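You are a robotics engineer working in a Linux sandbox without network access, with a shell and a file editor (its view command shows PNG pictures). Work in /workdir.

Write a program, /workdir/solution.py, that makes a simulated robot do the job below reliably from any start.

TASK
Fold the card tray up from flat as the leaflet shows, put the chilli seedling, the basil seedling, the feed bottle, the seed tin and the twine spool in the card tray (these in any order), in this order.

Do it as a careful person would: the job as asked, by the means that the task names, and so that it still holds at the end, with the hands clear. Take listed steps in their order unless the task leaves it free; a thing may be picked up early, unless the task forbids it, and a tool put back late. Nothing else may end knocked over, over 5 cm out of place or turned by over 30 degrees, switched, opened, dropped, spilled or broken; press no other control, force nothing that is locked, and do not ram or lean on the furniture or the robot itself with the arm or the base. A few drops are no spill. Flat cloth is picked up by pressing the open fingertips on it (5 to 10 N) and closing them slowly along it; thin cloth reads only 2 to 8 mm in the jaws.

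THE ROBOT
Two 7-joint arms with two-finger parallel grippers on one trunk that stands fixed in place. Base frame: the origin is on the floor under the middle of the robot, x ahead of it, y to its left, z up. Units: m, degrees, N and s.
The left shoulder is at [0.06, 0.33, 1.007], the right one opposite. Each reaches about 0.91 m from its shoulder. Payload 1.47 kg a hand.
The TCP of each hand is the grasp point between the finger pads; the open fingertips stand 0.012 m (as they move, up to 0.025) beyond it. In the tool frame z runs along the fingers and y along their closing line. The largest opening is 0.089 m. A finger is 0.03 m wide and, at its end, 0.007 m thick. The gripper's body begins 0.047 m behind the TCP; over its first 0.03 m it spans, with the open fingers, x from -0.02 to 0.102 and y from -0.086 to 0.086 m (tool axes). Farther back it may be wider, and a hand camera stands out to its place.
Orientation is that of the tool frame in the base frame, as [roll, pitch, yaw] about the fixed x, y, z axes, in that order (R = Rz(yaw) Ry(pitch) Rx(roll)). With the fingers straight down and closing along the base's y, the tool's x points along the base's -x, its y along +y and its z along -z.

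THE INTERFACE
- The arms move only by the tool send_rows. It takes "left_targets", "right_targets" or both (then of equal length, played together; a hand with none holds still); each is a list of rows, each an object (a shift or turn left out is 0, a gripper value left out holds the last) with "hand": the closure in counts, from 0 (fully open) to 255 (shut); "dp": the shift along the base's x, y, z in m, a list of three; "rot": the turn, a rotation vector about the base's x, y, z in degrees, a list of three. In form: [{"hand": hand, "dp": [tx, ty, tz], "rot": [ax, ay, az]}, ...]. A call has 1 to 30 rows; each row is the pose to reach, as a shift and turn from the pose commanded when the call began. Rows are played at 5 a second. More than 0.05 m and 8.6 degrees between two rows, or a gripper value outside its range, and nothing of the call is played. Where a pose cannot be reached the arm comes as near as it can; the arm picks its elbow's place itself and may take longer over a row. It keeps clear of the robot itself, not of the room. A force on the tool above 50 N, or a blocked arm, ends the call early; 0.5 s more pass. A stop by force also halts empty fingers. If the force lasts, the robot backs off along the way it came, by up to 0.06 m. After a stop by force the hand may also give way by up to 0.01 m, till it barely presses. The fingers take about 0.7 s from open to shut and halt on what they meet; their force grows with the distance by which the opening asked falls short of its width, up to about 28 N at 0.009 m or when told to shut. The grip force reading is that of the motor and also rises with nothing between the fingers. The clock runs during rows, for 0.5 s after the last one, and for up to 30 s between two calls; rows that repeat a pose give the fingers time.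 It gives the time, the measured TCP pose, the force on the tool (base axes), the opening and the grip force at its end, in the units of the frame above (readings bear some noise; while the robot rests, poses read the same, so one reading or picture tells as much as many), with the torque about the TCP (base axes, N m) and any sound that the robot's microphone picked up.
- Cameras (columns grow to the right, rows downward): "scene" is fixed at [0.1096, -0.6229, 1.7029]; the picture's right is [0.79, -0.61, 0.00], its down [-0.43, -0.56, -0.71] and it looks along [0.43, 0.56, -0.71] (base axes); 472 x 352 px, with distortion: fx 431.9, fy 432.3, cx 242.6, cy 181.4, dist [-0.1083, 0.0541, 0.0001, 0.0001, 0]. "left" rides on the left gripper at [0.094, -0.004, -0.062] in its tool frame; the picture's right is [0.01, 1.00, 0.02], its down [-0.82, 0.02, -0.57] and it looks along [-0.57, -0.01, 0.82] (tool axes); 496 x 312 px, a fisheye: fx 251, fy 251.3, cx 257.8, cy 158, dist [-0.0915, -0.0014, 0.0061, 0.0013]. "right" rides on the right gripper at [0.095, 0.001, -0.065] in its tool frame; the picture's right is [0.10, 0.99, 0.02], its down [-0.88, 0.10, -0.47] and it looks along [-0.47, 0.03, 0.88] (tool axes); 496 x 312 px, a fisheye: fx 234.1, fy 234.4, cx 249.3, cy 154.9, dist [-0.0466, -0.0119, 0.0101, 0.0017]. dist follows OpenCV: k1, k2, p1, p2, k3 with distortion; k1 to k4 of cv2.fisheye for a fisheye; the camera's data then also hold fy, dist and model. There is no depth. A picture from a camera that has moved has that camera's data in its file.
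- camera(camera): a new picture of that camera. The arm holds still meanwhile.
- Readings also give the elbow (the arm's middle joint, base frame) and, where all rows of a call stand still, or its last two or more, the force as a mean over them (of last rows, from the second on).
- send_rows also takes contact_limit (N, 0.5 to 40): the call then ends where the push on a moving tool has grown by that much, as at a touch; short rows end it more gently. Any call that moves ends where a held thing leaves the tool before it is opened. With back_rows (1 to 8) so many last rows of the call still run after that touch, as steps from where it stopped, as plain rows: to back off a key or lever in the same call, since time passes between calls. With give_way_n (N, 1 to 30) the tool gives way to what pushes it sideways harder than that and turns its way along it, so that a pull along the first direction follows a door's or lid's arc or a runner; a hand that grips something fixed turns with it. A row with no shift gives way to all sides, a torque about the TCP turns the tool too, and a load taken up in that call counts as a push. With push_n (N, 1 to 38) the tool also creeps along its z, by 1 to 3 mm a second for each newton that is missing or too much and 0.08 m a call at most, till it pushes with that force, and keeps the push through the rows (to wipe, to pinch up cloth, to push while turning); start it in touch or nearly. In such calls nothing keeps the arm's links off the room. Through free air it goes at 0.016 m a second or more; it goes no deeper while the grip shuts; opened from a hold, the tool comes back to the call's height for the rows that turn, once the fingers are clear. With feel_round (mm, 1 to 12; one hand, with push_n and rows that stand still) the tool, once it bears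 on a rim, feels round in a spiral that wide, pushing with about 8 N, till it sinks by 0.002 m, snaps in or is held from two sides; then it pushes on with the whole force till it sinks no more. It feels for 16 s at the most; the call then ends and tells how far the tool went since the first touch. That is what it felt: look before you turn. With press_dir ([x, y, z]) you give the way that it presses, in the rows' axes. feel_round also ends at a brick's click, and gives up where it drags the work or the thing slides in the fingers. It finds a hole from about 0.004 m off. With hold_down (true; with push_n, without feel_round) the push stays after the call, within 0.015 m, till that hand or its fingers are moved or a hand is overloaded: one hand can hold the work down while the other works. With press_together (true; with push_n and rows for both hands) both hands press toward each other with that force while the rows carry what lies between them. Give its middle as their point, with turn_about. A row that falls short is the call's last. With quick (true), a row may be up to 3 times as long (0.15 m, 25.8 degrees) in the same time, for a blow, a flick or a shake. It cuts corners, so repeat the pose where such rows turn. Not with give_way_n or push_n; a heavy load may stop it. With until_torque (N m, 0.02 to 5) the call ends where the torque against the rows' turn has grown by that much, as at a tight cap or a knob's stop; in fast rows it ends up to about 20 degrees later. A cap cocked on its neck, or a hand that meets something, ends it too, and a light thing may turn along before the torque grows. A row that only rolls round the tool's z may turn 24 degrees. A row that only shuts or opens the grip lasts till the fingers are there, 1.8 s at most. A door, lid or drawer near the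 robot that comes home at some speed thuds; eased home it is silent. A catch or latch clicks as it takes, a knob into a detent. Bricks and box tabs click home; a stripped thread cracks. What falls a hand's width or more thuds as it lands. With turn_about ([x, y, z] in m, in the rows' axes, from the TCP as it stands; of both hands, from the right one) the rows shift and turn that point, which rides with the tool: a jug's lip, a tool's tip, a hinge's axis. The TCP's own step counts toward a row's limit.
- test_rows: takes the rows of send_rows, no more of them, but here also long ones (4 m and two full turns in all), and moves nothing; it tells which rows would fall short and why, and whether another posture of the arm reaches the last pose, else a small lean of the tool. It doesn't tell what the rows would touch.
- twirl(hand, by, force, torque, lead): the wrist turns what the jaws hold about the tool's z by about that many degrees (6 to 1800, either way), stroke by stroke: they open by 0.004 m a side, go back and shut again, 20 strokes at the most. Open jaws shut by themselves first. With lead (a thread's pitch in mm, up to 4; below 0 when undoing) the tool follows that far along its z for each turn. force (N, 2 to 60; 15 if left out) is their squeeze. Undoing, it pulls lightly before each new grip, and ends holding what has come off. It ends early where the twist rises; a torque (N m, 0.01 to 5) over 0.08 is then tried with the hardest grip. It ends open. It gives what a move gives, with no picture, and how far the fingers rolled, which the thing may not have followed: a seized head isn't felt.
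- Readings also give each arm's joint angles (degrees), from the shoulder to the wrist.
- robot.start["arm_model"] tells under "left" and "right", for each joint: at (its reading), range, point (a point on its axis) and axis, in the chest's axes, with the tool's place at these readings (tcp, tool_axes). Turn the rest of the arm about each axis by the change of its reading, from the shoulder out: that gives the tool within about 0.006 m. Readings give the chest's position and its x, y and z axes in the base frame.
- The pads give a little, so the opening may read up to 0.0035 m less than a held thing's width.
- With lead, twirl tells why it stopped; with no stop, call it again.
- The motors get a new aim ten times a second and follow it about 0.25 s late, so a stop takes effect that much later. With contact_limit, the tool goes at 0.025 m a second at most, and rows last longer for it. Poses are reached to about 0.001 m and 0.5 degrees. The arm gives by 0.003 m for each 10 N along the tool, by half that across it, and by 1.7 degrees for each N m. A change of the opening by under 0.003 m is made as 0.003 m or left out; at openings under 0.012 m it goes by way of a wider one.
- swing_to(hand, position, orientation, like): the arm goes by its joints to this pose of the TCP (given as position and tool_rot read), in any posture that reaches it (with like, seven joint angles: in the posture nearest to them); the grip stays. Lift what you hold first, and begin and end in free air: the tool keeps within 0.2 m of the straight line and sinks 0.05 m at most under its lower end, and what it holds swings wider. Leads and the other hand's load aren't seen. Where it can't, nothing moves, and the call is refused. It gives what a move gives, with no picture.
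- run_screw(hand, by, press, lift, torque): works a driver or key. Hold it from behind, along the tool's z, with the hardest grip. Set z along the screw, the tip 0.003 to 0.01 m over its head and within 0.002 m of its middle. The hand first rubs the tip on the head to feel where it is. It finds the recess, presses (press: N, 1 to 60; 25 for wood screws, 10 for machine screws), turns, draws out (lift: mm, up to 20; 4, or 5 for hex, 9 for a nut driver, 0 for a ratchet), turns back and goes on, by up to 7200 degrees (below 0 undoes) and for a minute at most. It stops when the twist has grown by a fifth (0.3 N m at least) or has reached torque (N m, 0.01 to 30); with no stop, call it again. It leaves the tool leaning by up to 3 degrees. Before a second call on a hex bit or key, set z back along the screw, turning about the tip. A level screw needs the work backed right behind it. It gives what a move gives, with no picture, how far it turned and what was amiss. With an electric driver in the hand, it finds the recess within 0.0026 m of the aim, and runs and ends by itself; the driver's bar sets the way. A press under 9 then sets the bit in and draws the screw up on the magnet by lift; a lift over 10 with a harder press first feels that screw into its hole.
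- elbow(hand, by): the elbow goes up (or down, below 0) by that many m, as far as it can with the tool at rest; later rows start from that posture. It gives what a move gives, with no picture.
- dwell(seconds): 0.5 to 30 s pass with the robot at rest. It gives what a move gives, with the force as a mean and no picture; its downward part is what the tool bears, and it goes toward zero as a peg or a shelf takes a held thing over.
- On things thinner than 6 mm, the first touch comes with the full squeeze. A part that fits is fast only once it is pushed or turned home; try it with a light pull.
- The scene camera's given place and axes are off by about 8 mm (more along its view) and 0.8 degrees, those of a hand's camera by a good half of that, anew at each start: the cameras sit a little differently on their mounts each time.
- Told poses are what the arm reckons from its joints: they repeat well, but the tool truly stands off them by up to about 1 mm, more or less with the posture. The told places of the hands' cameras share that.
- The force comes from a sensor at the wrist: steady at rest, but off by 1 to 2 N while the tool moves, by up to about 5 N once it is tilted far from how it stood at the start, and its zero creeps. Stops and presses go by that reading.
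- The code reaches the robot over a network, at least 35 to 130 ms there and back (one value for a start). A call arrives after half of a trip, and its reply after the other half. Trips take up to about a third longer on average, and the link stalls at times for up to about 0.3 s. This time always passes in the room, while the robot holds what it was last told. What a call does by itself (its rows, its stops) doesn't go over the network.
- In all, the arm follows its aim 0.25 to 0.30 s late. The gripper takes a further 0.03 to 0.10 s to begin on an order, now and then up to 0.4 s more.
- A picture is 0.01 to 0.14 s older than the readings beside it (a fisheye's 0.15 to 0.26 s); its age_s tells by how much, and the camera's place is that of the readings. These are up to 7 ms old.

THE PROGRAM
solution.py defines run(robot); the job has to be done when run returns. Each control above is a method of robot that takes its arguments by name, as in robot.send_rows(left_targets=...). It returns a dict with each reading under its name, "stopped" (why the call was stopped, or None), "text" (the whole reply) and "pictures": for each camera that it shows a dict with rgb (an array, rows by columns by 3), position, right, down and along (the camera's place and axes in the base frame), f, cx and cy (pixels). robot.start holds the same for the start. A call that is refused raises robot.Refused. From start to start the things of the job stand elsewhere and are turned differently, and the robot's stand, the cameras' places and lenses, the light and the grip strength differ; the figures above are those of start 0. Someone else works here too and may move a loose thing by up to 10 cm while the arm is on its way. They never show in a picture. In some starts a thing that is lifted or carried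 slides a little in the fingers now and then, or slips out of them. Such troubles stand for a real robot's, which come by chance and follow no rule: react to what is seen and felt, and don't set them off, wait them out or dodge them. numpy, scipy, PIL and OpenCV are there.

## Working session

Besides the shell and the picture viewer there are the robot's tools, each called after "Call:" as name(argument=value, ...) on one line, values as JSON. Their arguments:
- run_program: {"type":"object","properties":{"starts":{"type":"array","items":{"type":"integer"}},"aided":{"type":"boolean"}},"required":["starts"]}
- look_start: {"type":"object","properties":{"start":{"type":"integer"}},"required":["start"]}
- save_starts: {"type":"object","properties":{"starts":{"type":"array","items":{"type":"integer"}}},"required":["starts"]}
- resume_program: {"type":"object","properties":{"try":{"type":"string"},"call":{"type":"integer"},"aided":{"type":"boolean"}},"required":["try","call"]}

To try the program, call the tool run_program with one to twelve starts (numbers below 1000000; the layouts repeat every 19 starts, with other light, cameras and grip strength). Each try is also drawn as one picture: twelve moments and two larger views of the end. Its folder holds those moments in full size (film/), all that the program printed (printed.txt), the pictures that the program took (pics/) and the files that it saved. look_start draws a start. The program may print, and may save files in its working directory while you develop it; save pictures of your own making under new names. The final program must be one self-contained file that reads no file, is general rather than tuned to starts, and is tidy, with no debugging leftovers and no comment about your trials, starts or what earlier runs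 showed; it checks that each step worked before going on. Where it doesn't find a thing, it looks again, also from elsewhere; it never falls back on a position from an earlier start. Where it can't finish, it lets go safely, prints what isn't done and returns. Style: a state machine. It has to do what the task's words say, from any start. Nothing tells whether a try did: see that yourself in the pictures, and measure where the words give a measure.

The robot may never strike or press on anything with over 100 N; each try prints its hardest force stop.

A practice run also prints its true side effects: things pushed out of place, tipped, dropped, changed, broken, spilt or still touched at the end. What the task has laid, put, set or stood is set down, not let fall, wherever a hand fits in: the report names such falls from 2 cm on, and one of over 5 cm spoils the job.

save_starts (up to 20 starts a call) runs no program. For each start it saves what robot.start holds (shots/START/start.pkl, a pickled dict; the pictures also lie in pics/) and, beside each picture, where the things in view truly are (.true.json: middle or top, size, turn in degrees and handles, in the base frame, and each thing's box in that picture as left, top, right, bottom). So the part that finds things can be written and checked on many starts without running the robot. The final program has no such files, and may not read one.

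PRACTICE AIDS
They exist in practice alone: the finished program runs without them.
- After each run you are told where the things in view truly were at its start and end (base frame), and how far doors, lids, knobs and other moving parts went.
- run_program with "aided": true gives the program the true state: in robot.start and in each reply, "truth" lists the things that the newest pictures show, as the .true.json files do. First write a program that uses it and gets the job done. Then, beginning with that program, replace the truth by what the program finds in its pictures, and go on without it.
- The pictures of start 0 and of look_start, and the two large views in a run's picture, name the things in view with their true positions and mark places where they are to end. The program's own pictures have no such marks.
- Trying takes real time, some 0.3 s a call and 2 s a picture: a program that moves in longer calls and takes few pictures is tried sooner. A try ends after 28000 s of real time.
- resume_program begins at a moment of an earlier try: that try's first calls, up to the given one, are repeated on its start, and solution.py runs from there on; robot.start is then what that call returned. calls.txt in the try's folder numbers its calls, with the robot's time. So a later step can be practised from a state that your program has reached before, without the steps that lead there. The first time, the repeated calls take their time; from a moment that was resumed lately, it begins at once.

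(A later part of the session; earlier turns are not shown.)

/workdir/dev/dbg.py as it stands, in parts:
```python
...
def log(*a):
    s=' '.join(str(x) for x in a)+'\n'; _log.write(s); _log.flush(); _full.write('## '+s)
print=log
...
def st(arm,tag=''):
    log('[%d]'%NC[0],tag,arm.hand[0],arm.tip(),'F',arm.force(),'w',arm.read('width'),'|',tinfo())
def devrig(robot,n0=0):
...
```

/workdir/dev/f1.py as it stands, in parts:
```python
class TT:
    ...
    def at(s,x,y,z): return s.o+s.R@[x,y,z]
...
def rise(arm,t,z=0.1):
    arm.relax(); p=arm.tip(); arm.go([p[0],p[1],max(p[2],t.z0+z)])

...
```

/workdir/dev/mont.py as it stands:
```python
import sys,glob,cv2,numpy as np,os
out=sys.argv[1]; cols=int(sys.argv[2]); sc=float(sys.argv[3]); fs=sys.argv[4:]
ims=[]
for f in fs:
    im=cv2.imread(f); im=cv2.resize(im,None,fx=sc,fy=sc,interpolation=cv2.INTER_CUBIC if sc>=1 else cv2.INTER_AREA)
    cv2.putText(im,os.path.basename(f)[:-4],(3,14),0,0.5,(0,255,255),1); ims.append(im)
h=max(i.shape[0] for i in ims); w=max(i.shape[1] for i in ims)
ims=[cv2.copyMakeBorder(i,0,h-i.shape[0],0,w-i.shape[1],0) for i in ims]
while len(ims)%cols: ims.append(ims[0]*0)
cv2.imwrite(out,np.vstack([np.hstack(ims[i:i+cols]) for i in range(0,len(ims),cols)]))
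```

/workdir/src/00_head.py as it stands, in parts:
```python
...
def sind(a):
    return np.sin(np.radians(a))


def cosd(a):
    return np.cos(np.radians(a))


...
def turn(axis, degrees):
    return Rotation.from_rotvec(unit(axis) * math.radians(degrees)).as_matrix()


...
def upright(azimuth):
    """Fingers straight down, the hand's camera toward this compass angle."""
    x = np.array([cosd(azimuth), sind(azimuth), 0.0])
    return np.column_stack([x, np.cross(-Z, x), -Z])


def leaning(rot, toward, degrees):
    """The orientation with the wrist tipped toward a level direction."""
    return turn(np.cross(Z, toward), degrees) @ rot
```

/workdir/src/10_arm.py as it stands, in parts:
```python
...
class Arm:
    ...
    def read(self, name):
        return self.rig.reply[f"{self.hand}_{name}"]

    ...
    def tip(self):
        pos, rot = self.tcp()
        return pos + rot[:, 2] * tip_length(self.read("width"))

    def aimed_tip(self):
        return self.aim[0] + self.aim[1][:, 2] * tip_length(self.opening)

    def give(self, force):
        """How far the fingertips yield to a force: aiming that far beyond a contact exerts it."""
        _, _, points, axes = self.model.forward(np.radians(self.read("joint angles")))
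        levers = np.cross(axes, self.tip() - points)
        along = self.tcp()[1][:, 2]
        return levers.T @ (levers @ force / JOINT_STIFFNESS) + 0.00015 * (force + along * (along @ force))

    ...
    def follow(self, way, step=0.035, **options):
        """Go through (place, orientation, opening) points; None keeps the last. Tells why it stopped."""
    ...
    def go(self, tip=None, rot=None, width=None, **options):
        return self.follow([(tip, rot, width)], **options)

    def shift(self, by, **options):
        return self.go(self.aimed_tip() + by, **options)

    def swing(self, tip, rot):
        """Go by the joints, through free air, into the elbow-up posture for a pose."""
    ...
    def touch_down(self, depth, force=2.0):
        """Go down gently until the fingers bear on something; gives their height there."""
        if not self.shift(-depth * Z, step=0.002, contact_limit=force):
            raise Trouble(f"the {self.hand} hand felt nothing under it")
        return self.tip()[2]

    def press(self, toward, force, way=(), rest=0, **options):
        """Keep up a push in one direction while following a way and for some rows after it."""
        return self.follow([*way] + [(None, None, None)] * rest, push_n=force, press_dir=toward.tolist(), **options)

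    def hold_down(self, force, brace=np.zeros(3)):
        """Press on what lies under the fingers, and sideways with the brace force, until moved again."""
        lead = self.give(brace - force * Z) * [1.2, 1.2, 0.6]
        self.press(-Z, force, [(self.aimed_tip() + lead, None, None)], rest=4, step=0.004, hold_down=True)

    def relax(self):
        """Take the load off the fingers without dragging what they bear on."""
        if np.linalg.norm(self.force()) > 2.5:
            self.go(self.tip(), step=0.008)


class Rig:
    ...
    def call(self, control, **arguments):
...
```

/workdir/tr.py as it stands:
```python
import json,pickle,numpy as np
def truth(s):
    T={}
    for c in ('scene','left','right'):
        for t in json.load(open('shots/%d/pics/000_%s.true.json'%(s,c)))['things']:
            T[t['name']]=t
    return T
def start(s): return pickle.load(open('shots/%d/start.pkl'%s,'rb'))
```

```bash
cd /workdir && cut -c1-180 $(dev/L)/log.txt
```

```text
[96] astride l [0.4031 0.3396 0.7559] F [0.  0.1 0. ] w 0.0749 | bw=83 fw=83 lfe=-40 rbe=-42 rfe=-40 [0.496, 0.2, 0.735] -91.0 t0
[97] ear 50 l [0.4709 0.3427 0.7562] F [-1.2  0.7  0.1] w 0.0356 | bw=83 fw=91 lfe=49 rbe=-42 rfe=-40 [0.496, 0.2, 0.735] -91.0 t0
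[98] ear 170 l [0.4569 0.2701 0.7566] F [2.8 2.1 0.6] w 0.0347 | bw=83 fw=83 lfe=172 rbe=-42 rfe=-40 [0.496, 0.2, 0.735] -91.0 t0
[99]   free l [0.483  0.3261 0.8156] F [-0.1  0.  -0.1] w 0.0353 | bw=83 fw=83 lfe=90 rbe=-42 rfe=-40 [0.496, 0.2, 0.735] -91.0 t0
[101] astride l [0.5935 0.3361 0.756 ] F [0.  0.1 0.7] w 0.0756 | bw=83 fw=83 lbe=-42 lfe=90 rbe=-42 rfe=-40 [0.496, 0.2, 0.735] -91.0 t0
[102] ear 50 l [0.5248 0.3416 0.7564] F [ 0.8  0.6 -0.5] w 0.0347 | bw=92 fw=83 lbe=51 lfe=90 rbe=-42 rfe=-40 [0.496, 0.2, 0.735] -91.0 t0
[103] ear 170 l [0.5369 0.2684 0.7555] F [-2.6  1.   0.3] w 0.0343 | bw=83 fw=83 lbe=172 lfe=90 rbe=-42 rfe=-40 [0.496, 0.2, 0.735] -91.0 t0
[104]   free l [0.5129 0.3258 0.8168] F [0.2 0.  0.1] w 0.0347 | bw=83 fw=83 lbe=90 lfe=70 rbe=-42 rfe=-40 [0.496, 0.2, 0.735] -91.0 t0
[112] hold l [0.4976 0.2395 0.7386] F [-0.3  0.1 27.9] w 0.0 | bw=83 fw=83 lbe=90 lfe=70 rbe=-42 rfe=-40 [0.496, 0.2, 0.735] -91.0 t0
[114] astride r [0.3982 0.063  0.7563] F [0.4 0.1 0.5] w 0.0749 | bw=83 fw=83 lbe=90 lfe=70 rbe=-42 rfe=-40 [0.496, 0.2, 0.735] -91.0 t0
[115] ear 50 r [0.4663 0.058  0.7558] F [-0.8 -0.2  0.1] w 0.0356 | bw=83 fw=92 lbe=90 lfe=70 rbe=-42 rfe=49 [0.496, 0.2, 0.735] -91.0 t0
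[116] ear 170 r [0.4539 0.1312 0.7557] F [1.4 0.1 0. ] w 0.0353 | bw=83 fw=78 lbe=90 lfe=70 rbe=-42 rfe=172 [0.496, 0.2, 0.735] -91.0 t0
[117]   free r [0.4781 0.0737 0.8158] F [ 0.2 -0.1  0. ] w 0.0353 | bw=83 fw=78 lbe=90 lfe=70 rbe=-42 rfe=90 [0.496, 0.2, 0.735] -91.0 t0
[119] astride r [0.5886 0.0591 0.7555] F [0.4 0.  0.2] w 0.0752 | bw=83 fw=78 lbe=90 lfe=70 rbe=-42 rfe=90 [0.496, 0.2, 0.735] -91.0 t0
[120] ear 50 r [0.5201 0.0562 0.7556] F [ 1.  -0.5  0.4] w 0.0347 | bw=92 fw=78 lbe=90 lfe=70 rbe=49 rfe=90 [0.496, 0.2, 0.735] -91.0 t0
[121] ear 170 r [0.5354 0.1297 0.7555] F [-0.7  0.2  0.1] w 0.0343 | bw=80 fw=78 lbe=90 lfe=70 rbe=172 rfe=90 [0.496, 0.2, 0.735] -91.0 t0
[122]   free r [0.5084 0.073  0.8161] F [ 0.2 -0.1  0.2] w 0.0347 | bw=80 fw=78 lbe=90 lfe=70 rbe=90 rfe=70 [0.496, 0.2, 0.735] -91.0 t0
[124] square 0.0005 r [0.4419 0.1352 0.7742] F [-0.6 -0.2  0.2] w 0.0393 | bw=80 fw=92 lbe=90 lfe=70 rbe=90 rfe=70 [0.496, 0.2, 0.735] -91.0 t0
[125]   free r [0.4274 0.1357 0.8136] F [ 0.2 -0.1  0.1] w 0.0393 | bw=80 fw=92 lbe=90 lfe=70 rbe=90 rfe=70 [0.496, 0.2, 0.735] -91.0 t0
[127] square 0.0010 r [0.5484 0.1336 0.7736] F [ 1.1 -0.5  0.3] w 0.0393 | bw=92 fw=92 lbe=90 lfe=70 rbe=90 rfe=70 [0.496, 0.2, 0.735] -91.0 t0
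[128]   free r [0.5624 0.1335 0.8128] F [ 0.3 -0.2  0. ] w 0.0393 | bw=92 fw=92 lbe=90 lfe=70 rbe=90 rfe=70 [0.496, 0.2, 0.735] -91.0 t0
[133]   in r [ 0.4934 -0.0282  0.7331] F [-0.5 -6.5  5.7] w 0.0 | bw=92 fw=92 lbe=90 lfe=70 rbe=90 rfe=70 [0.496, 0.2, 0.735] -91.0 t0
[134]   load [-0.6998  0.0159 -0.6   ] r [ 0.4934 -0.0275  0.7329] F [ -0.3 -10.6   5.4] w 0.0 | bw=92 fw=92 lbe=90 lfe=70 rbe=90 rfe=70 [0.496, 0.2, 0.735] -91.0 t0
[135]   lift 20 r [ 0.4933 -0.024   0.7508] F [  0.1 -10.9   2. ] w 0.0 | bw=92 fw=92 lbe=90 lfe=70 rbe=90 rfe=70 riw=9 rwt=9 [0.496, 0.2, 0.735] -91.0 t0
[136]   lift 35 r [ 0.4932 -0.0164  0.7657] F [ -1.3 -11.6   5.2] w 0.0 | bw=92 fw=92 lbe=90 lfe=70 rbe=90 rfe=70 riw=21 rwt=15 [0.496, 0.2, 0.735] -91.0 t0
[137]   lift 50 r [ 0.4936 -0.003   0.7792] F [-1.1 -6.8  5.9] w 0.0 | bw=92 fw=92 lbe=90 lfe=70 rbe=90 rfe=70 riw=44 rwt=13 [0.496, 0.2, 0.735] -91.0 t0
[138] released r [ 0.4926 -0.0083  0.8179] F [ 0.1 -0.2  0.3] w 0.0 | bw=92 fw=92 lbe=90 lfe=70 rbe=90 rfe=70 riw=17 [0.496, 0.2, 0.735] -91.0 t0
[139] beside r [0.4923 0.0019 0.7511] F [0.3 0.1 0.1] w 0.0502 | bw=92 fw=92 lbe=90 lfe=70 rbe=90 rfe=70 riw=17 [0.496, 0.2, 0.735] -91.0 t0
[140] pinched r [0.4923 0.0202 0.7813] F [ 1.5 -0.6  0.2] w 0.0026 | bw=92 fw=86 lbe=90 lfe=70 rbe=90 rfe=71 riw=33 row=18 rwt=9 [0.496, 0.2, 0.735] -91.0 t0
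[141]   raise 42 r [0.4928 0.0317 0.8014] F [ 1.2 -2.1 -1.2] w 0.0026 | bw=92 fw=83 lbe=90 lfe=70 rbe=90 rfe=78 riw=18 row=40 rwt=3 [0.496, 0.2, 0.735] -91.0 t0
[142]   raise 66 r [0.4928 0.0542 0.8182] F [ 1.  -2.4  0.6] w 0.0026 | bw=92 fw=83 lbe=90 lfe=70 rbe=90 rfe=85 riw=6 row=63 rwt=-3 [0.496, 0.2, 0.735] -91.0 t0
[143]   raise 90 r [0.4936 0.0925 0.8274] F [ 1.2 -2.9  3. ] w 0.0026 | bw=92 fw=83 lbe=90 lfe=70 rbe=90 rfe=89 riw=5 row=88 rwt=-3 [0.496, 0.2, 0.735] -91.0 t0
[145]   free r [0.4932 0.0649 0.8721] F [0.2 0.  0.3] w 0.0495 | bw=92 fw=83 lbe=90 lfe=70 rbe=90 rfe=89 riw=19 row=52 [0.496, 0.2, 0.735] -91.0 t0
[146] behind r [ 0.4921 -0.0155  0.7886] F [ 0.2 -0.1  0.5] w 0.0 | bw=92 fw=83 lbe=90 lfe=70 rbe=90 rfe=89 riw=19 row=41 [0.496, 0.2, 0.735] -91.0 t0
[147]  up r [0.4928 0.07   0.807 ] F [ 0.7 -0.8  0.7] w 0.0 | bw=92 fw=83 lbe=90 lfe=70 rbe=90 rfe=89 riw=19 row=74 rwt=2 [0.496, 0.2, 0.735] -91.0 t0
[148]  wipe 0 r [0.493  0.0816 0.804 ] F [ 0.  -1.3  1.4] w 0.0238 | bw=92 fw=83 lbe=90 lfe=70 rbe=90 rfe=89 riw=21 row=89 rwt=3 [0.496, 0.2, 0.735] -91.0 t0
[149]  wipe 22 r [0.4933 0.0878 0.8026] F [-0.5 -2.1  2.4] w 0.0238 | bw=92 fw=83 lbe=90 lfe=70 rbe=90 rfe=90 riw=27 row=90 rwt=7 [0.496, 0.2, 0.735] -91.0 t0
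[150]  wipe 44 r [0.4932 0.0945 0.801 ] F [-1.3 -2.4  5.1] w 0.0241 | bw=92 fw=83 lbe=90 lfe=70 rbe=90 rfe=90 riw=35 row=90 rwt=12 [0.496, 0.2, 0.735] -91.0 t0
[151]  wipe 66 r [0.4934 0.0991 0.7977] F [-2.  -2.3  8.1] w 0.0244 | bw=92 fw=83 lbe=90 lfe=70 rbe=90 rfe=90 riw=41 row=90 rwt=20 [0.496, 0.2, 0.735] -91.0 t0
[152]  wipe 88 r [0.4938 0.1013 0.7915] F [-1.9 -1.8  7.8] w 0.0244 | bw=92 fw=83 lbe=90 lfe=70 rbe=90 rfe=91 riw=41 row=90 rwt=45 [0.496, 0.2, 0.735] -91.0 t0
[153]  wipe 110 r [0.4938 0.1003 0.7853] F [-1.1 -1.6  8.8] w 0.0241 | bw=92 fw=84 lbe=90 lfe=70 rbe=90 rfe=91 riw=39 row=90 rwt=66 [0.496, 0.2, 0.735] -91.0 t0
[155]  B r [0.4947 0.1054 0.7744] F [ 0.7 -0.3  4.4] w 0.0244 | bw=91 fw=85 lbe=90 lfe=70 rbe=90 rfe=91 riw=40 row=90 rwt=91 [0.496, 0.2, 0.735] -91.0 t0
[156]  C r [0.4945 0.1054 0.7651] F [ 0.1 -1.4  6.6] w 0.0248 | bw=91 fw=86 lbe=90 lfe=70 rbe=90 rfe=90 riw=47 row=90 rwt=99 [0.496, 0.2, 0.735] -91.0 t0
[157]  D r [0.4957 0.1035 0.7586] F [-2.4 -2.9 15.3] w 0.0215 | bw=91 fw=86 lbe=90 lfe=70 rbe=90 rfe=90 riw=58 row=90 rwt=99 [0.496, 0.2, 0.735] -91.0 t0
[158]  E r [0.4954 0.1025 0.7585] F [-2.2 -0.6 15.1] w 0.0205 | bw=91 fw=86 lbe=90 lfe=70 rbe=90 rfe=90 riw=62 row=89 rwt=98 [0.496, 0.2, 0.735] -91.0 t0
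[159]  F r [0.4954 0.1024 0.7584] F [-2.  -0.6 15.1] w 0.0205 | bw=91 fw=86 lbe=90 lfe=70 rbe=90 rfe=90 riw=62 row=89 rwt=98 [0.496, 0.2, 0.735] -91.0 t0
[161]  open r [0.4935 0.1001 0.7508] F [1.2 3.  3.5] w 0.0307 | bw=91 fw=86 lbe=90 lfe=70 rbe=90 rfe=90 riw=62 row=89 rwt=98 [0.496, 0.2, 0.735] -91.0 t0
[163]  free r [0.4918 0.1012 0.8624] F [0.4 0.1 0.5] w 0.03 | bw=91 fw=86 lbe=90 lfe=70 rbe=90 rfe=89 riw=33 row=89 rwt=56 [0.496, 0.2, 0.735] -91.0 t0
```

```bash
cd /workdir && python3 - <<'E'
import pickle
from tr import *
T=truth(8)
for k,t in (T.items() if isinstance(T,dict) else [(t['name'],t) for t in T]):
    if 'right' in k or k=='card tray': print(t)
d=pickle.load(open('runs/024_start8/p160.pkl','rb'))
for t in d['truth']:
    if 'right' in t['name']: print(t)
E
grep -E "^(15[5-9]|16[0-3]) " runs/024_start8/full.txt | cut -c1-130; python3 dev/mont.py v/a.png 2 1.6 $(ls runs/024_start8/pics/*.png | tail -2)
```

```text
{'name': 'card tray', 'centre': [0.506, 0.206, 0.735], 'size': [0.211, 0.145, 0.003], 'yaw': -90.0, 'tilt': 0, 'foot_top_z': [0.734, 0.737], 'box': [360, 72, 451, 145]}
{'name': 'card tray right front ear', 'centre': [0.407, 0.071, 0.735], 'handles': [[0.412, 0.044, 0.735]], 'moves': 'turns', 'axis': [-1.0, -0.01, 0.0], 'pivot': [0.405, 0.103, 0.735], 'now': 0.0, 'shut_open': [90.0, 0.0], 'box': [350, 41, 393, 76]}
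{'name': 'card tray right inner wall', 'centre': [0.507, 0.011, 0.735], 'handles': [[0.507, -0.009, 0.735]], 'moves': 'turns', 'axis': [-1.0, -0.01, 0.0], 'pivot': [0.507, 0.038, 0.735], 'now': 0.0, 'shut_open': [90.0, 0.0], 'box': [312, 67, 359, 140]}
{'name': 'card tray right outer wall', 'centre': [0.507, 0.073, 0.735], 'moves': 'turns', 'axis': [-1.0, -0.01, 0.0], 'pivot': [0.507, 0.101, 0.735], 'now': 0.0, 'shut_open': [90.0, 0.0], 'box': [338, 68, 388, 143]}
{'name': 'card tray right wall top', 'centre': [0.507, 0.041, 0.735], 'moves': 'turns', 'axis': [-1.0, -0.01, 0.0], 'pivot': [0.507, 0.045, 0.735], 'now': 0.0, 'shut_open': [90.0, 0.0], 'box': [336, 70, 361, 140]}
{'name': 'card tray right wall top', 'centre': [0.494, 0.097, 0.791], 'moves': 'turns', 'axis': [-1.0, 0.02, 0.0], 'pivot': [0.494, 0.093, 0.791], 'now': 97.7, 'shut_open': [90.0, 0.0]}
{'name': 'card tray right inner wall', 'centre': [0.494, 0.11, 0.765], 'handles': [[0.494, 0.117, 0.746]], 'moves': 'turns', 'axis': [-1.0, 0.02, 0.0], 'pivot': [0.494, 0.1, 0.79], 'now': 62.3, 'shut_open': [90.0, 0.0]}
{'name': 'card tray right outer wall', 'centre': [0.494, 0.094, 0.763], 'moves': 'turns', 'axis': [-1.0, 0.02, 0.0], 'pivot': [0.494, 0.094, 0.735], 'now': 89.0, 'shut_open': [90.0, 0.0]}
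{'name': 'card tray right back ear', 'centre': [0.534, 0.097, 0.761], 'handles': [[0.507, 0.097, 0.756]], 'moves': 'turns', 'axis': [0.02, 0.0, -1.0], 'pivot': [0.566, 0.096, 0.764], 'now': 89.6, 'shut_open': [90.0, 0.0]}
{'name': 'card tray right front ear', 'centre': [0.452, 0.098, 0.764], 'handles': [[0.479, 0.097, 0.761]], 'moves': 'turns', 'axis': [-0.06, 0.0, 1.0], 'pivot': [0.419, 0.099, 0.764], 'now': 89.5, 'shut_open': [90.0, 0.0]}
155 send_rows right t=327.6 p[0.4947 0.1054 0.7744] F[0.7, -0.3, 4.4] w0.0244 g1.1 q[ 37  34   7 102   9  36  36] | bw=91 fw=85 lb
156 send_rows right t=328.8 p[0.4945 0.1054 0.7651] F[0.1, -1.4, 6.6] w0.0248 g3.7 q[45 40  0 90  0 50 46] | bw=91 fw=86 lbe=90 lf
157 send_rows right t=330.1 p[0.4957 0.1035 0.7586] F[-2.4, -2.9, 15.3] w0.0215 g9.4 q[45 40  0 91  0 48 46] | bw=91 fw=86 lbe=90 
158 send_rows right t=331.1 p[0.4954 0.1025 0.7585] F[-2.2, -0.6, 15.1] w0.0205 g22.5 q[44 40  0 92  0 48 46] | bw=91 fw=86 lbe=90
159 send_rows right t=331.9 p[0.4954 0.1024 0.7584] F[-2.0, -0.6, 15.1] w0.0205 g22.4 q[44 40  1 92  0 48 46] | bw=91 fw=86 lbe=90
160 camera right t=331.9 p[0.4954 0.1024 0.7584] F[-2.0, -0.6, 15.1] w0.0205 g22.4 q[44 40  1 92  0 48 46] | bw=91 fw=86 lbe=90 lf
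161 send_rows right t=333.5 p[0.4935 0.1001 0.7508] F[1.2, 3.0, 3.5] w0.0307 g2.1 q[44 40  0 93  0 47 46] | bw=91 fw=86 lbe=90 lfe
162 send_rows right t=334.4 p[0.493  0.1006 0.7505] F[1.2, 1.6, 1.8] w0.0304 g0.8 q[45 40  0 92  0 47 46] | bw=91 fw=86 lbe=90 lfe
163 send_rows right t=336.0 p[0.4918 0.1012 0.8624] F[0.4, 0.1, 0.5] w0.03 g0.1 q[45 31  0 87 -1 61 46] | bw=91 fw=86 lbe=90 lfe=7
```

View /workdir/v/a.png

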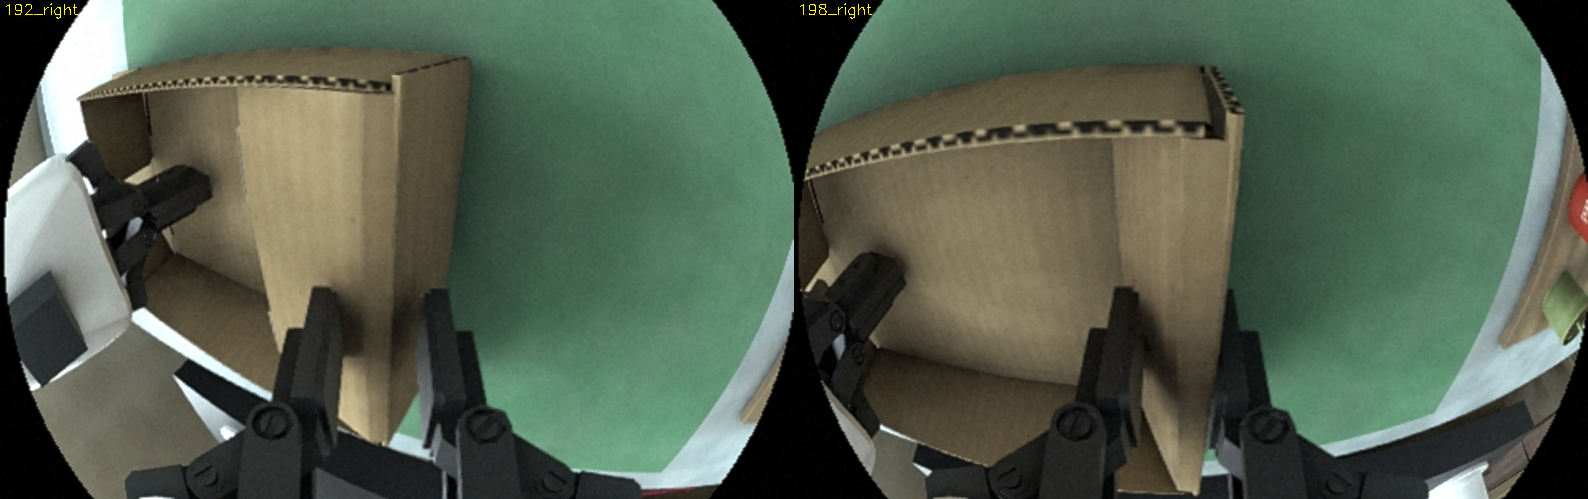

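```bash
cd /workdir && cat > dev/e8.py <<'E'
def run(robot):
  try:
    g=devrig(robot,156); l,r=g.left,g.right; arm=r; e=-1
    g.call('camera',camera='right'); t=TT(0.056,0.733); R0=upright(t.yaw); out=e*t.y
    def O(u,z,lean,w): return (t.at(0,e*(t.L/2-u-w/2*cosd(lean)),z+w/2*sind(lean)),leaning(R0,out,lean),w)
    arm.follow([O(-0.002,0.028,0,0.04),O(-0.002,0.016,0,0.04)],step=0.005); st(arm,'low')
    for w in (0.034,0.03,0.026,0.022,0.018,0.014,0.010,0.006,0):
        arm.follow([O(-0.002 if w>0.009 else 0.003-w/2,0.016,0,w)]); st(arm,f'{w} {arm.read("finger_force")}')
    arm.rig.call('camera',camera=arm.hand)
    arm.go(width=0.03); st(arm,' open'); rise(arm,t,0.13); st(arm,' free'); log(g.clicks);arm.rig.call('camera',camera=arm.hand)
  except Exception: log(traceback.format_exc())
E
dev/mk dev/f1.py dev/e8.py
```

```text
(no output)
```

Call:
resume_program(try="024_start8", call=156, aided=true)

```text
start 8: the program ran to its end; ended at 346 s after 15 calls; force stops 0; side effects: order tray is still touched; picture: runs/025_start8/film.png
truly, at the start (base frame, m): card tray middle [0.506, 0.206, 0.735], turned -90.0 degrees; chilli seedling middle [0.479, -0.139, 0.779], turned 141.0 degrees; card tray inside top [0.51, 0.206, 0.737], turned -90.0 degrees; basil seedling middle [0.512, -0.209, 0.779], turned 135.0 degrees; feed bottle middle [0.617, -0.101, 0.781], turned -22.0 degrees; seed tin middle [0.547, -0.115, 0.762], turned 144.0 degrees; twine spool middle [0.586, -0.198, 0.765], turned -144.0 degrees; card tray front wall middle [0.405, 0.205, 0.735], turned to 0.0 degrees (shut 90.0, open 0.0); parts board middle [0.548, -0.161, 0.738], turned -81.0 degrees; card tray left front ear middle [0.405, 0.34, 0.735],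 turned to 0.0 degrees (shut 90.0, open 0.0); card tray right front ear middle [0.407, 0.071, 0.735], turned to 0.0 degrees (shut 90.0, open 0.0); card tray right inner wall middle [0.507, 0.011, 0.735], turned to 0.0 degrees (shut 90.0, open 0.0); card tray left outer wall middle [0.505, 0.34, 0.735], turned to 0.0 degrees (shut 90.0, open 0.0); card tray right outer wall middle [0.507, 0.073, 0.735], turned to 0.0 degrees (shut 90.0, open 0.0); card tray right wall top middle [0.507, 0.041, 0.735], turned to 0.0 degrees (shut 90.0, open 0.0); card tray left wall top middle [0.505, 0.371, 0.735], turned to 0.0 degrees (shut 90.0, open 0.0)
truly, at the end (base frame, m): card tray middle [0.496, 0.2, 0.735], turned -91.0 degrees; chilli seedling middle [0.479, -0.139, 0.779], turned 141.0 degrees; card tray inside top [0.5, 0.2, 0.737], turned -91.0 degrees; basil seedling middle [0.512, -0.209, 0.779], turned 135.0 degrees; feed bottle middle [0.617, -0.101, 0.781], turned -22.0 degrees; seed tin middle [0.547, -0.115, 0.762], turned 144.0 degrees; twine spool middle [0.586, -0.198, 0.765], turned -144.0 degrees; card tray left back ear middle [0.537, 0.301, 0.761], turned to 89.5 degrees (shut 90.0, open 0.0); card tray left front ear middle [0.453, 0.313, 0.764], turned to 70.3 degrees (shut 90.0, open 0.0); card tray back wall middle [0.568, 0.199, 0.763], turned to 91.3 degrees (shut 90.0, open 0.0); card tray front wall middle [0.421, 0.201, 0.763], turned to 86.4 degrees (shut 90.0, open 0.0); card tray left outer wall middle [0.498, 0.333, 0.735], turned to 0.0 degrees (shut 90.0, open 0.0); card tray right wall top middle [0.494, 0.097, 0.792], turned to 78.2 degrees (shut 90.0, open 0.0); card tray left wall top middle [0.498, 0.365, 0.735], turned to -0.0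 degrees (shut 90.0, open 0.0); card tray right inner wall middle [0.494, 0.101, 0.765], turned to 100.9 degrees (shut 90.0, open 0.0); card tray right outer wall middle [0.494, 0.094, 0.763], turned to 89.6 degrees (shut 90.0, open 0.0)
truly, parts that move: card tray front wall turns from 90 (shut) to 0 (open) degrees: 0 at the start, 0 to 91.9 on the way, 86.4 at the end; card tray left front ear turns from 90 (shut) to 0 (open) degrees: 0 at the start, -40.2 to 172 on the way, 70.3 at the end; card tray right front ear turns from 90 (shut) to 0 (open) degrees: 0 at the start, -40.2 to 172 on the way, 89.6 at the end; card tray right inner wall turns from 90 (shut) to 0 (open) degrees: 0 at the start, 0 to 109.4 on the way, 100.9 at the end; card tray left outer wall turns from 90 (shut) to 0 (open) degrees: 0 at the start, 0 to 0 on the way, 0 at the end; card tray right outer wall turns from 90 (shut) to 0 (open) degrees: 0 at the start, 0 to 90.5 on the way, 89.6 at the end; card tray right wall top turns from 90 (shut) to 0 (open) degrees: 0 at the start, -3 to 99.1 on the way, 78.2 at the end; card tray left wall top turns from 90 (shut) to 0 (open) degrees: 0 at the start, 0 to 0 on the way, -0 at the end
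```

```bash
cd /workdir && cut -c1-180 $(dev/L)/log.txt
```

```text
[158] low r [0.4954 0.1126 0.7499] F [-0.1  0.3  2.8] w 0.0409 | bw=91 fw=86 lbe=90 lfe=70 rbe=90 rfe=90 riw=44 row=89 rwt=98 [0.496, 0.2, 0.735] -91.0 t0
[159] 0.034 1.9 r [0.4953 0.1096 0.7487] F [1.6 1.1 0.2] w 0.0343 | bw=91 fw=86 lbe=90 lfe=70 rbe=90 rfe=90 riw=50 row=89 rwt=98 [0.496, 0.2, 0.735] -91.0 t0
[160] 0.03 3.0 r [0.4951 0.1073 0.7487] F [1.2 0.2 0.3] w 0.03 | bw=91 fw=86 lbe=90 lfe=70 rbe=90 rfe=90 riw=55 row=89 rwt=98 [0.496, 0.2, 0.735] -91.0 t0
[161] 0.026 3.3 r [0.4952 0.1054 0.7486] F [-1.1 -0.5  0.2] w 0.0261 | bw=91 fw=86 lbe=90 lfe=70 rbe=90 rfe=90 riw=60 row=89 rwt=98 [0.496, 0.2, 0.735] -91.0 t0
[162] 0.022 7.8 r [0.4951 0.1042 0.7489] F [-0.9  2.3  0.3] w 0.0241 | bw=91 fw=86 lbe=90 lfe=70 rbe=90 rfe=90 riw=62 row=89 rwt=98 [0.496, 0.2, 0.735] -91.0 t0
[163] 0.018 13.9 r [0.495  0.1037 0.7489] F [0.  4.8 0.2] w 0.0228 | bw=91 fw=86 lbe=90 lfe=70 rbe=90 rfe=90 riw=70 row=89 rwt=92 [0.496, 0.2, 0.735] -91.0 t0
[164] 0.014 13.2 r [0.495  0.1015 0.7496] F [-1.1  3.3  0.2] w 0.0185 | bw=91 fw=86 lbe=90 lfe=70 rbe=90 rfe=90 riw=88 row=89 rwt=80 [0.496, 0.2, 0.735] -91.0 t0
[165] 0.01 9.0 r [0.495  0.0988 0.7504] F [-1.7  2.3  1.8] w 0.0129 | bw=91 fw=86 lbe=90 lfe=70 rbe=90 rfe=90 riw=105 row=90 rwt=70 [0.496, 0.2, 0.735] -91.0 t0
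[166] 0.006 14.3 r [0.4949 0.0976 0.7503] F [-2.6  1.1  2. ] w 0.0106 | bw=91 fw=86 lbe=90 lfe=70 rbe=90 rfe=90 riw=109 row=90 rwt=69 [0.496, 0.2, 0.735] -91.0 t0
[167] 0 25.1 r [0.495  0.0972 0.7503] F [-3.4 -0.3  3. ] w 0.0092 | bw=91 fw=86 lbe=90 lfe=70 rbe=90 rfe=90 riw=109 row=90 rwt=71 [0.496, 0.2, 0.735] -91.0 t0
[169]  open r [0.4948 0.0968 0.7487] F [0.3 0.1 0.5] w 0.0304 | bw=91 fw=86 lbe=90 lfe=70 rbe=90 rfe=90 riw=102 row=90 rwt=77 [0.496, 0.2, 0.735] -91.0 t0
[170]  free r [0.4951 0.097  0.8638] F [0.4 0.1 0.3] w 0.0304 | bw=91 fw=86 lbe=90 lfe=70 rbe=90 rfe=90 riw=101 row=90 rwt=78 [0.496, 0.2, 0.735] -91.0 t0
0
```

```bash
cd /workdir && cat > dev/e8.py <<'E'
def run(robot):
  try:
    g=devrig(robot,170); l,r=g.left,g.right; arm=r; e=-1
    g.call('camera',camera='right'); t=TT(0.056,0.733); R0=upright(t.yaw); out=e*t.y
    arm.follow([(t.at(0,e*(t.L/2-0.005),0.09),R0,0),(t.at(0,e*(t.L/2-0.005),0.066),R0,0)]); arm.touch_down(0.02); st(arm,'top')
    for f in (4,8,12,16,20,25,30):
        arm.go(arm.tip()+arm.give(-f*Z),step=0.003); st(arm,f)
    arm.relax(); rise(arm,t,0.13); st(arm,' free'); log(g.clicks);arm.rig.call('camera',camera=arm.hand)
  except Exception: log(traceback.format_exc())
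E
dev/mk dev/f1.py dev/e8.py
```

```text
(no output)
```

Call:
resume_program(try="025_start8", call=170, aided=true)

```text
start 8: the program ran to its end; ended at 360 s after 14 calls; force stops 0; side effects: order tray is still touched; picture: runs/026_start8/film.png
truly, at the start (base frame, m): card tray middle [0.506, 0.206, 0.735], turned -90.0 degrees; chilli seedling middle [0.479, -0.139, 0.779], turned 141.0 degrees; card tray inside top [0.51, 0.206, 0.737], turned -90.0 degrees; basil seedling middle [0.512, -0.209, 0.779], turned 135.0 degrees; feed bottle middle [0.617, -0.101, 0.781], turned -22.0 degrees; seed tin middle [0.547, -0.115, 0.762], turned 144.0 degrees; twine spool middle [0.586, -0.198, 0.765], turned -144.0 degrees; card tray front wall middle [0.405, 0.205, 0.735], turned to 0.0 degrees (shut 90.0, open 0.0); parts board middle [0.548, -0.161, 0.738], turned -81.0 degrees; card tray left front ear middle [0.405, 0.34, 0.735], turned to 0.0 degrees (shut 90.0, open 0.0); card tray right front ear middle [0.407, 0.071, 0.735], turned to 0.0 degrees (shut 90.0, open 0.0); card tray right inner wall middle [0.507, 0.011, 0.735], turned to 0.0 degrees (shut 90.0, open 0.0); card tray left outer wall middle [0.505, 0.34, 0.735], turned to 0.0 degrees (shut 90.0, open 0.0); card tray right outer wall middle [0.507, 0.073, 0.735], turned to 0.0 degrees (shut 90.0, open 0.0); card tray right wall top middle [0.507, 0.041, 0.735], turned to 0.0 degrees (shut 90.0, open 0.0); card tray left wall top middle [0.505, 0.371, 0.735], turned to 0.0 degrees (shut 90.0, open 0.0)
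truly, at the end (base frame, m): card tray middle [0.496, 0.2, 0.735], turned -91.0 degrees; chilli seedling middle [0.479, -0.139, 0.779], turned 141.0 degrees; card tray inside top [0.5, 0.2, 0.737], turned -91.0 degrees; basil seedling middle [0.512, -0.209, 0.779], turned 135.0 degrees; feed bottle middle [0.617, -0.101, 0.781], turned -22.0 degrees; seed tin middle [0.547, -0.115, 0.762], turned 144.0 degrees; twine spool middle [0.586, -0.198, 0.765], turned -144.0 degrees; card tray left back ear middle [0.537, 0.302, 0.761], turned to 89.5 degrees (shut 90.0, open 0.0); card tray left front ear middle [0.454, 0.313, 0.763], turned to 70.3 degrees (shut 90.0, open 0.0); card tray back wall middle [0.568, 0.199, 0.763], turned to 91.3 degrees (shut 90.0, open 0.0); card tray front wall middle [0.422, 0.201, 0.763], turned to 88.2 degrees (shut 90.0, open 0.0); card tray left outer wall middle [0.498, 0.333, 0.735], turned to 0.0 degrees (shut 90.0, open 0.0); card tray right wall top middle [0.494, 0.097, 0.791], turned to 93.3 degrees (shut 90.0, open 0.0); card tray right inner wall middle [0.494, 0.101, 0.763], turned to 86.0 degrees (shut 90.0, open 0.0); card tray right outer wall middle [0.494, 0.094, 0.763], turned to 89.5 degrees (shut 90.0, open 0.0); card tray right back ear middle [0.534, 0.097, 0.761], turned to 89.6 degrees (shut 90.0, open 0.0)
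truly, parts that move: card tray front wall turns from 90 (shut) to 0 (open) degrees: 0 at the start, 0 to 88.2 on the way, 88.2 at the end; card tray left front ear turns from 90 (shut) to 0 (open) degrees: 0 at the start, 0 to 70.3 on the way, 70.3 at the end; card tray right front ear turns from 90 (shut) to 0 (open) degrees: 0 at the start, 0 to 0 on the way, 0 at the end; card tray right inner wall turns from 90 (shut) to 0 (open) degrees: 0 at the start, 0 to 109.4 on the way, 86 at the end; card tray left outer wall turns from 90 (shut) to 0 (open) degrees: 0 at the start, 0 to 0 on the way, 0 at the end; card tray right outer wall turns from 90 (shut) to 0 (open) degrees: 0 at the start, 0 to 90.5 on the way, 89.5 at the end; card tray right wall top turns from 90 (shut) to 0 (open) degrees: 0 at the start, 0 to 99.1 on the way, 93.3 at the end; card tray left wall top turns from 90 (shut) to 0 (open) degrees: 0 at the start, 0 to 0 on the way, -0 at the end
```

```bash
cd /workdir && cut -c1-180 $(dev/L)/log.txt
```

```text
  [173] right ['heard: click, click', "stopped in row 6 (right hand): the force on the tool changed by as much as was asked; the commanded pose now lies on the row's line, as far a
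[173] top r [0.4951 0.0986 0.7926] F [ 0.4 -0.2  0.6] w 0.0 | bw=91 fw=88 lbe=90 lfe=70 rbe=90 riw=98 row=90 rwt=81 [0.496, 0.2, 0.735] -91.0 t0
[174] 4 r [0.495  0.099  0.7924] F [0.4 0.7 3.8] w 0.0 | bw=91 fw=88 lbe=90 lfe=70 rbe=90 riw=98 row=90 rwt=81 [0.496, 0.2, 0.735] -91.0 t0
[175] 8 r [0.4951 0.0992 0.7922] F [ 0.  -0.7  8. ] w 0.0 | bw=91 fw=88 lbe=90 lfe=70 rbe=90 riw=98 row=90 rwt=81 [0.496, 0.2, 0.735] -91.0 t0
[176] 12 r [0.4947 0.0998 0.792 ] F [ 0.4 -0.5 11.5] w 0.0 | bw=91 fw=88 lbe=90 lfe=70 rbe=90 riw=98 row=90 rwt=81 [0.496, 0.2, 0.735] -91.0 t0
[177] 16 r [0.4948 0.1001 0.7917] F [ 0.8 -0.7 14.8] w 0.0 | bw=91 fw=88 lbe=90 lfe=70 rbe=90 riw=95 row=90 rwt=84 [0.496, 0.2, 0.735] -91.0 t0
[178] 20 r [0.495  0.1002 0.7913] F [ 0.2 -0.7 17.8] w 0.0 | bw=91 fw=88 lbe=90 lfe=70 rbe=90 riw=92 row=90 rwt=88 [0.496, 0.2, 0.735] -91.0 t0
[179] 25 r [0.4949 0.1003 0.7909] F [ 0.3 -0.8 22.4] w 0.0 | bw=91 fw=88 lbe=90 lfe=70 rbe=90 riw=89 row=90 rwt=90 [0.496, 0.2, 0.735] -91.0 t0
[180] 30 r [0.4951 0.1004 0.7907] F [-0.3 -1.8 27.8] w 0.0 | bw=91 fw=88 lbe=90 lfe=70 rbe=90 riw=86 row=90 rwt=94 [0.496, 0.2, 0.735] -91.0 t0
[183]  free r [0.4944 0.1013 0.8624] F [ 0.3 -0.1  0.1] w 0.0 | bw=91 fw=88 lbe=90 lfe=70 rbe=90 riw=86 row=90 rwt=93 [0.496, 0.2, 0.735] -91.0 t0
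1
```

```bash
cd /workdir && cat tr.py; python3 - <<'E'
from tr import *
for s in range(19):
    T=truth(s); t=T['card tray']
    f=lambda n:' '.join('%.2f'%v for v in T[n]['centre'][:2]) if n in T else '-'
    print(s,t['centre'],t['size'][:2],t['yaw'],'| leaf',f('leaflet'),T.get('leaflet',{}).get('yaw'),'| board',f('parts board'),T['parts board']['yaw'],T['parts board']['size'][:2],'|',f('chilli seedling'),f('feed bottle'),f('twine spool'))
E
cat > dev/e9.py <<'E'
def run(robot):
  try:
    g=devrig(robot); l,r=g.left,g.right
    t=TT(0.056,TR['card tray']['foot_top_z'][0])
    R=upright(t.yaw+20)
    l.swing(t.at(0,0,0.15),R); g.call('camera',camera='left')
    l.go(t.at(0,0,0.012)); l.touch_down(0.02); l.hold_down(12); st(l,'hold')
    p0=l.aimed_tip(); d=np.array([0.53,0.24,0])-t.o*[1,1,0]; a=-t.yaw
    for i in range(1,5):
        l.press(-Z,12,[(p0+d*i/4,turn(Z,a*i/4)@R,None)],step=0.005); st(l,f'drag {i}')
    p0=l.aimed_tip(); R=l.aim[1]
    for k in range(2):
        l.press(-Z,12,[(p0+0.015*np.array([sind(b),cosd(b)-1,0]),turn(Z,-a*0.5*(k+b/360))@R,None) for b in range(20,361,20)]); st(l,f'circle {k}')
    R=l.aim[1]
    l.press(-Z,12,[(None,turn(Z,a*b/10)@R,None) for b in range(1,11)]); st(l,f'pure')
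    l.relax(); l.shift(0.1*Z); st(l,'free')
  except Exception: log(traceback.format_exc())
E
dev/mk dev/f1.py dev/e9.py
```

```text
import json,pickle,numpy as np
def truth(s):
    T={}
    for c in ('scene','left','right'):
        for t in json.load(open('shots/%d/pics/000_%s.true.json'%(s,c)))['things']:
            T[t['name']]=t
    return T
def start(s): return pickle.load(open('shots/%d/start.pkl'%s,'rb'))Traceback (most recent call last):
  File "<stdin>", line 5, in <module>
KeyError: 'parts board'
```

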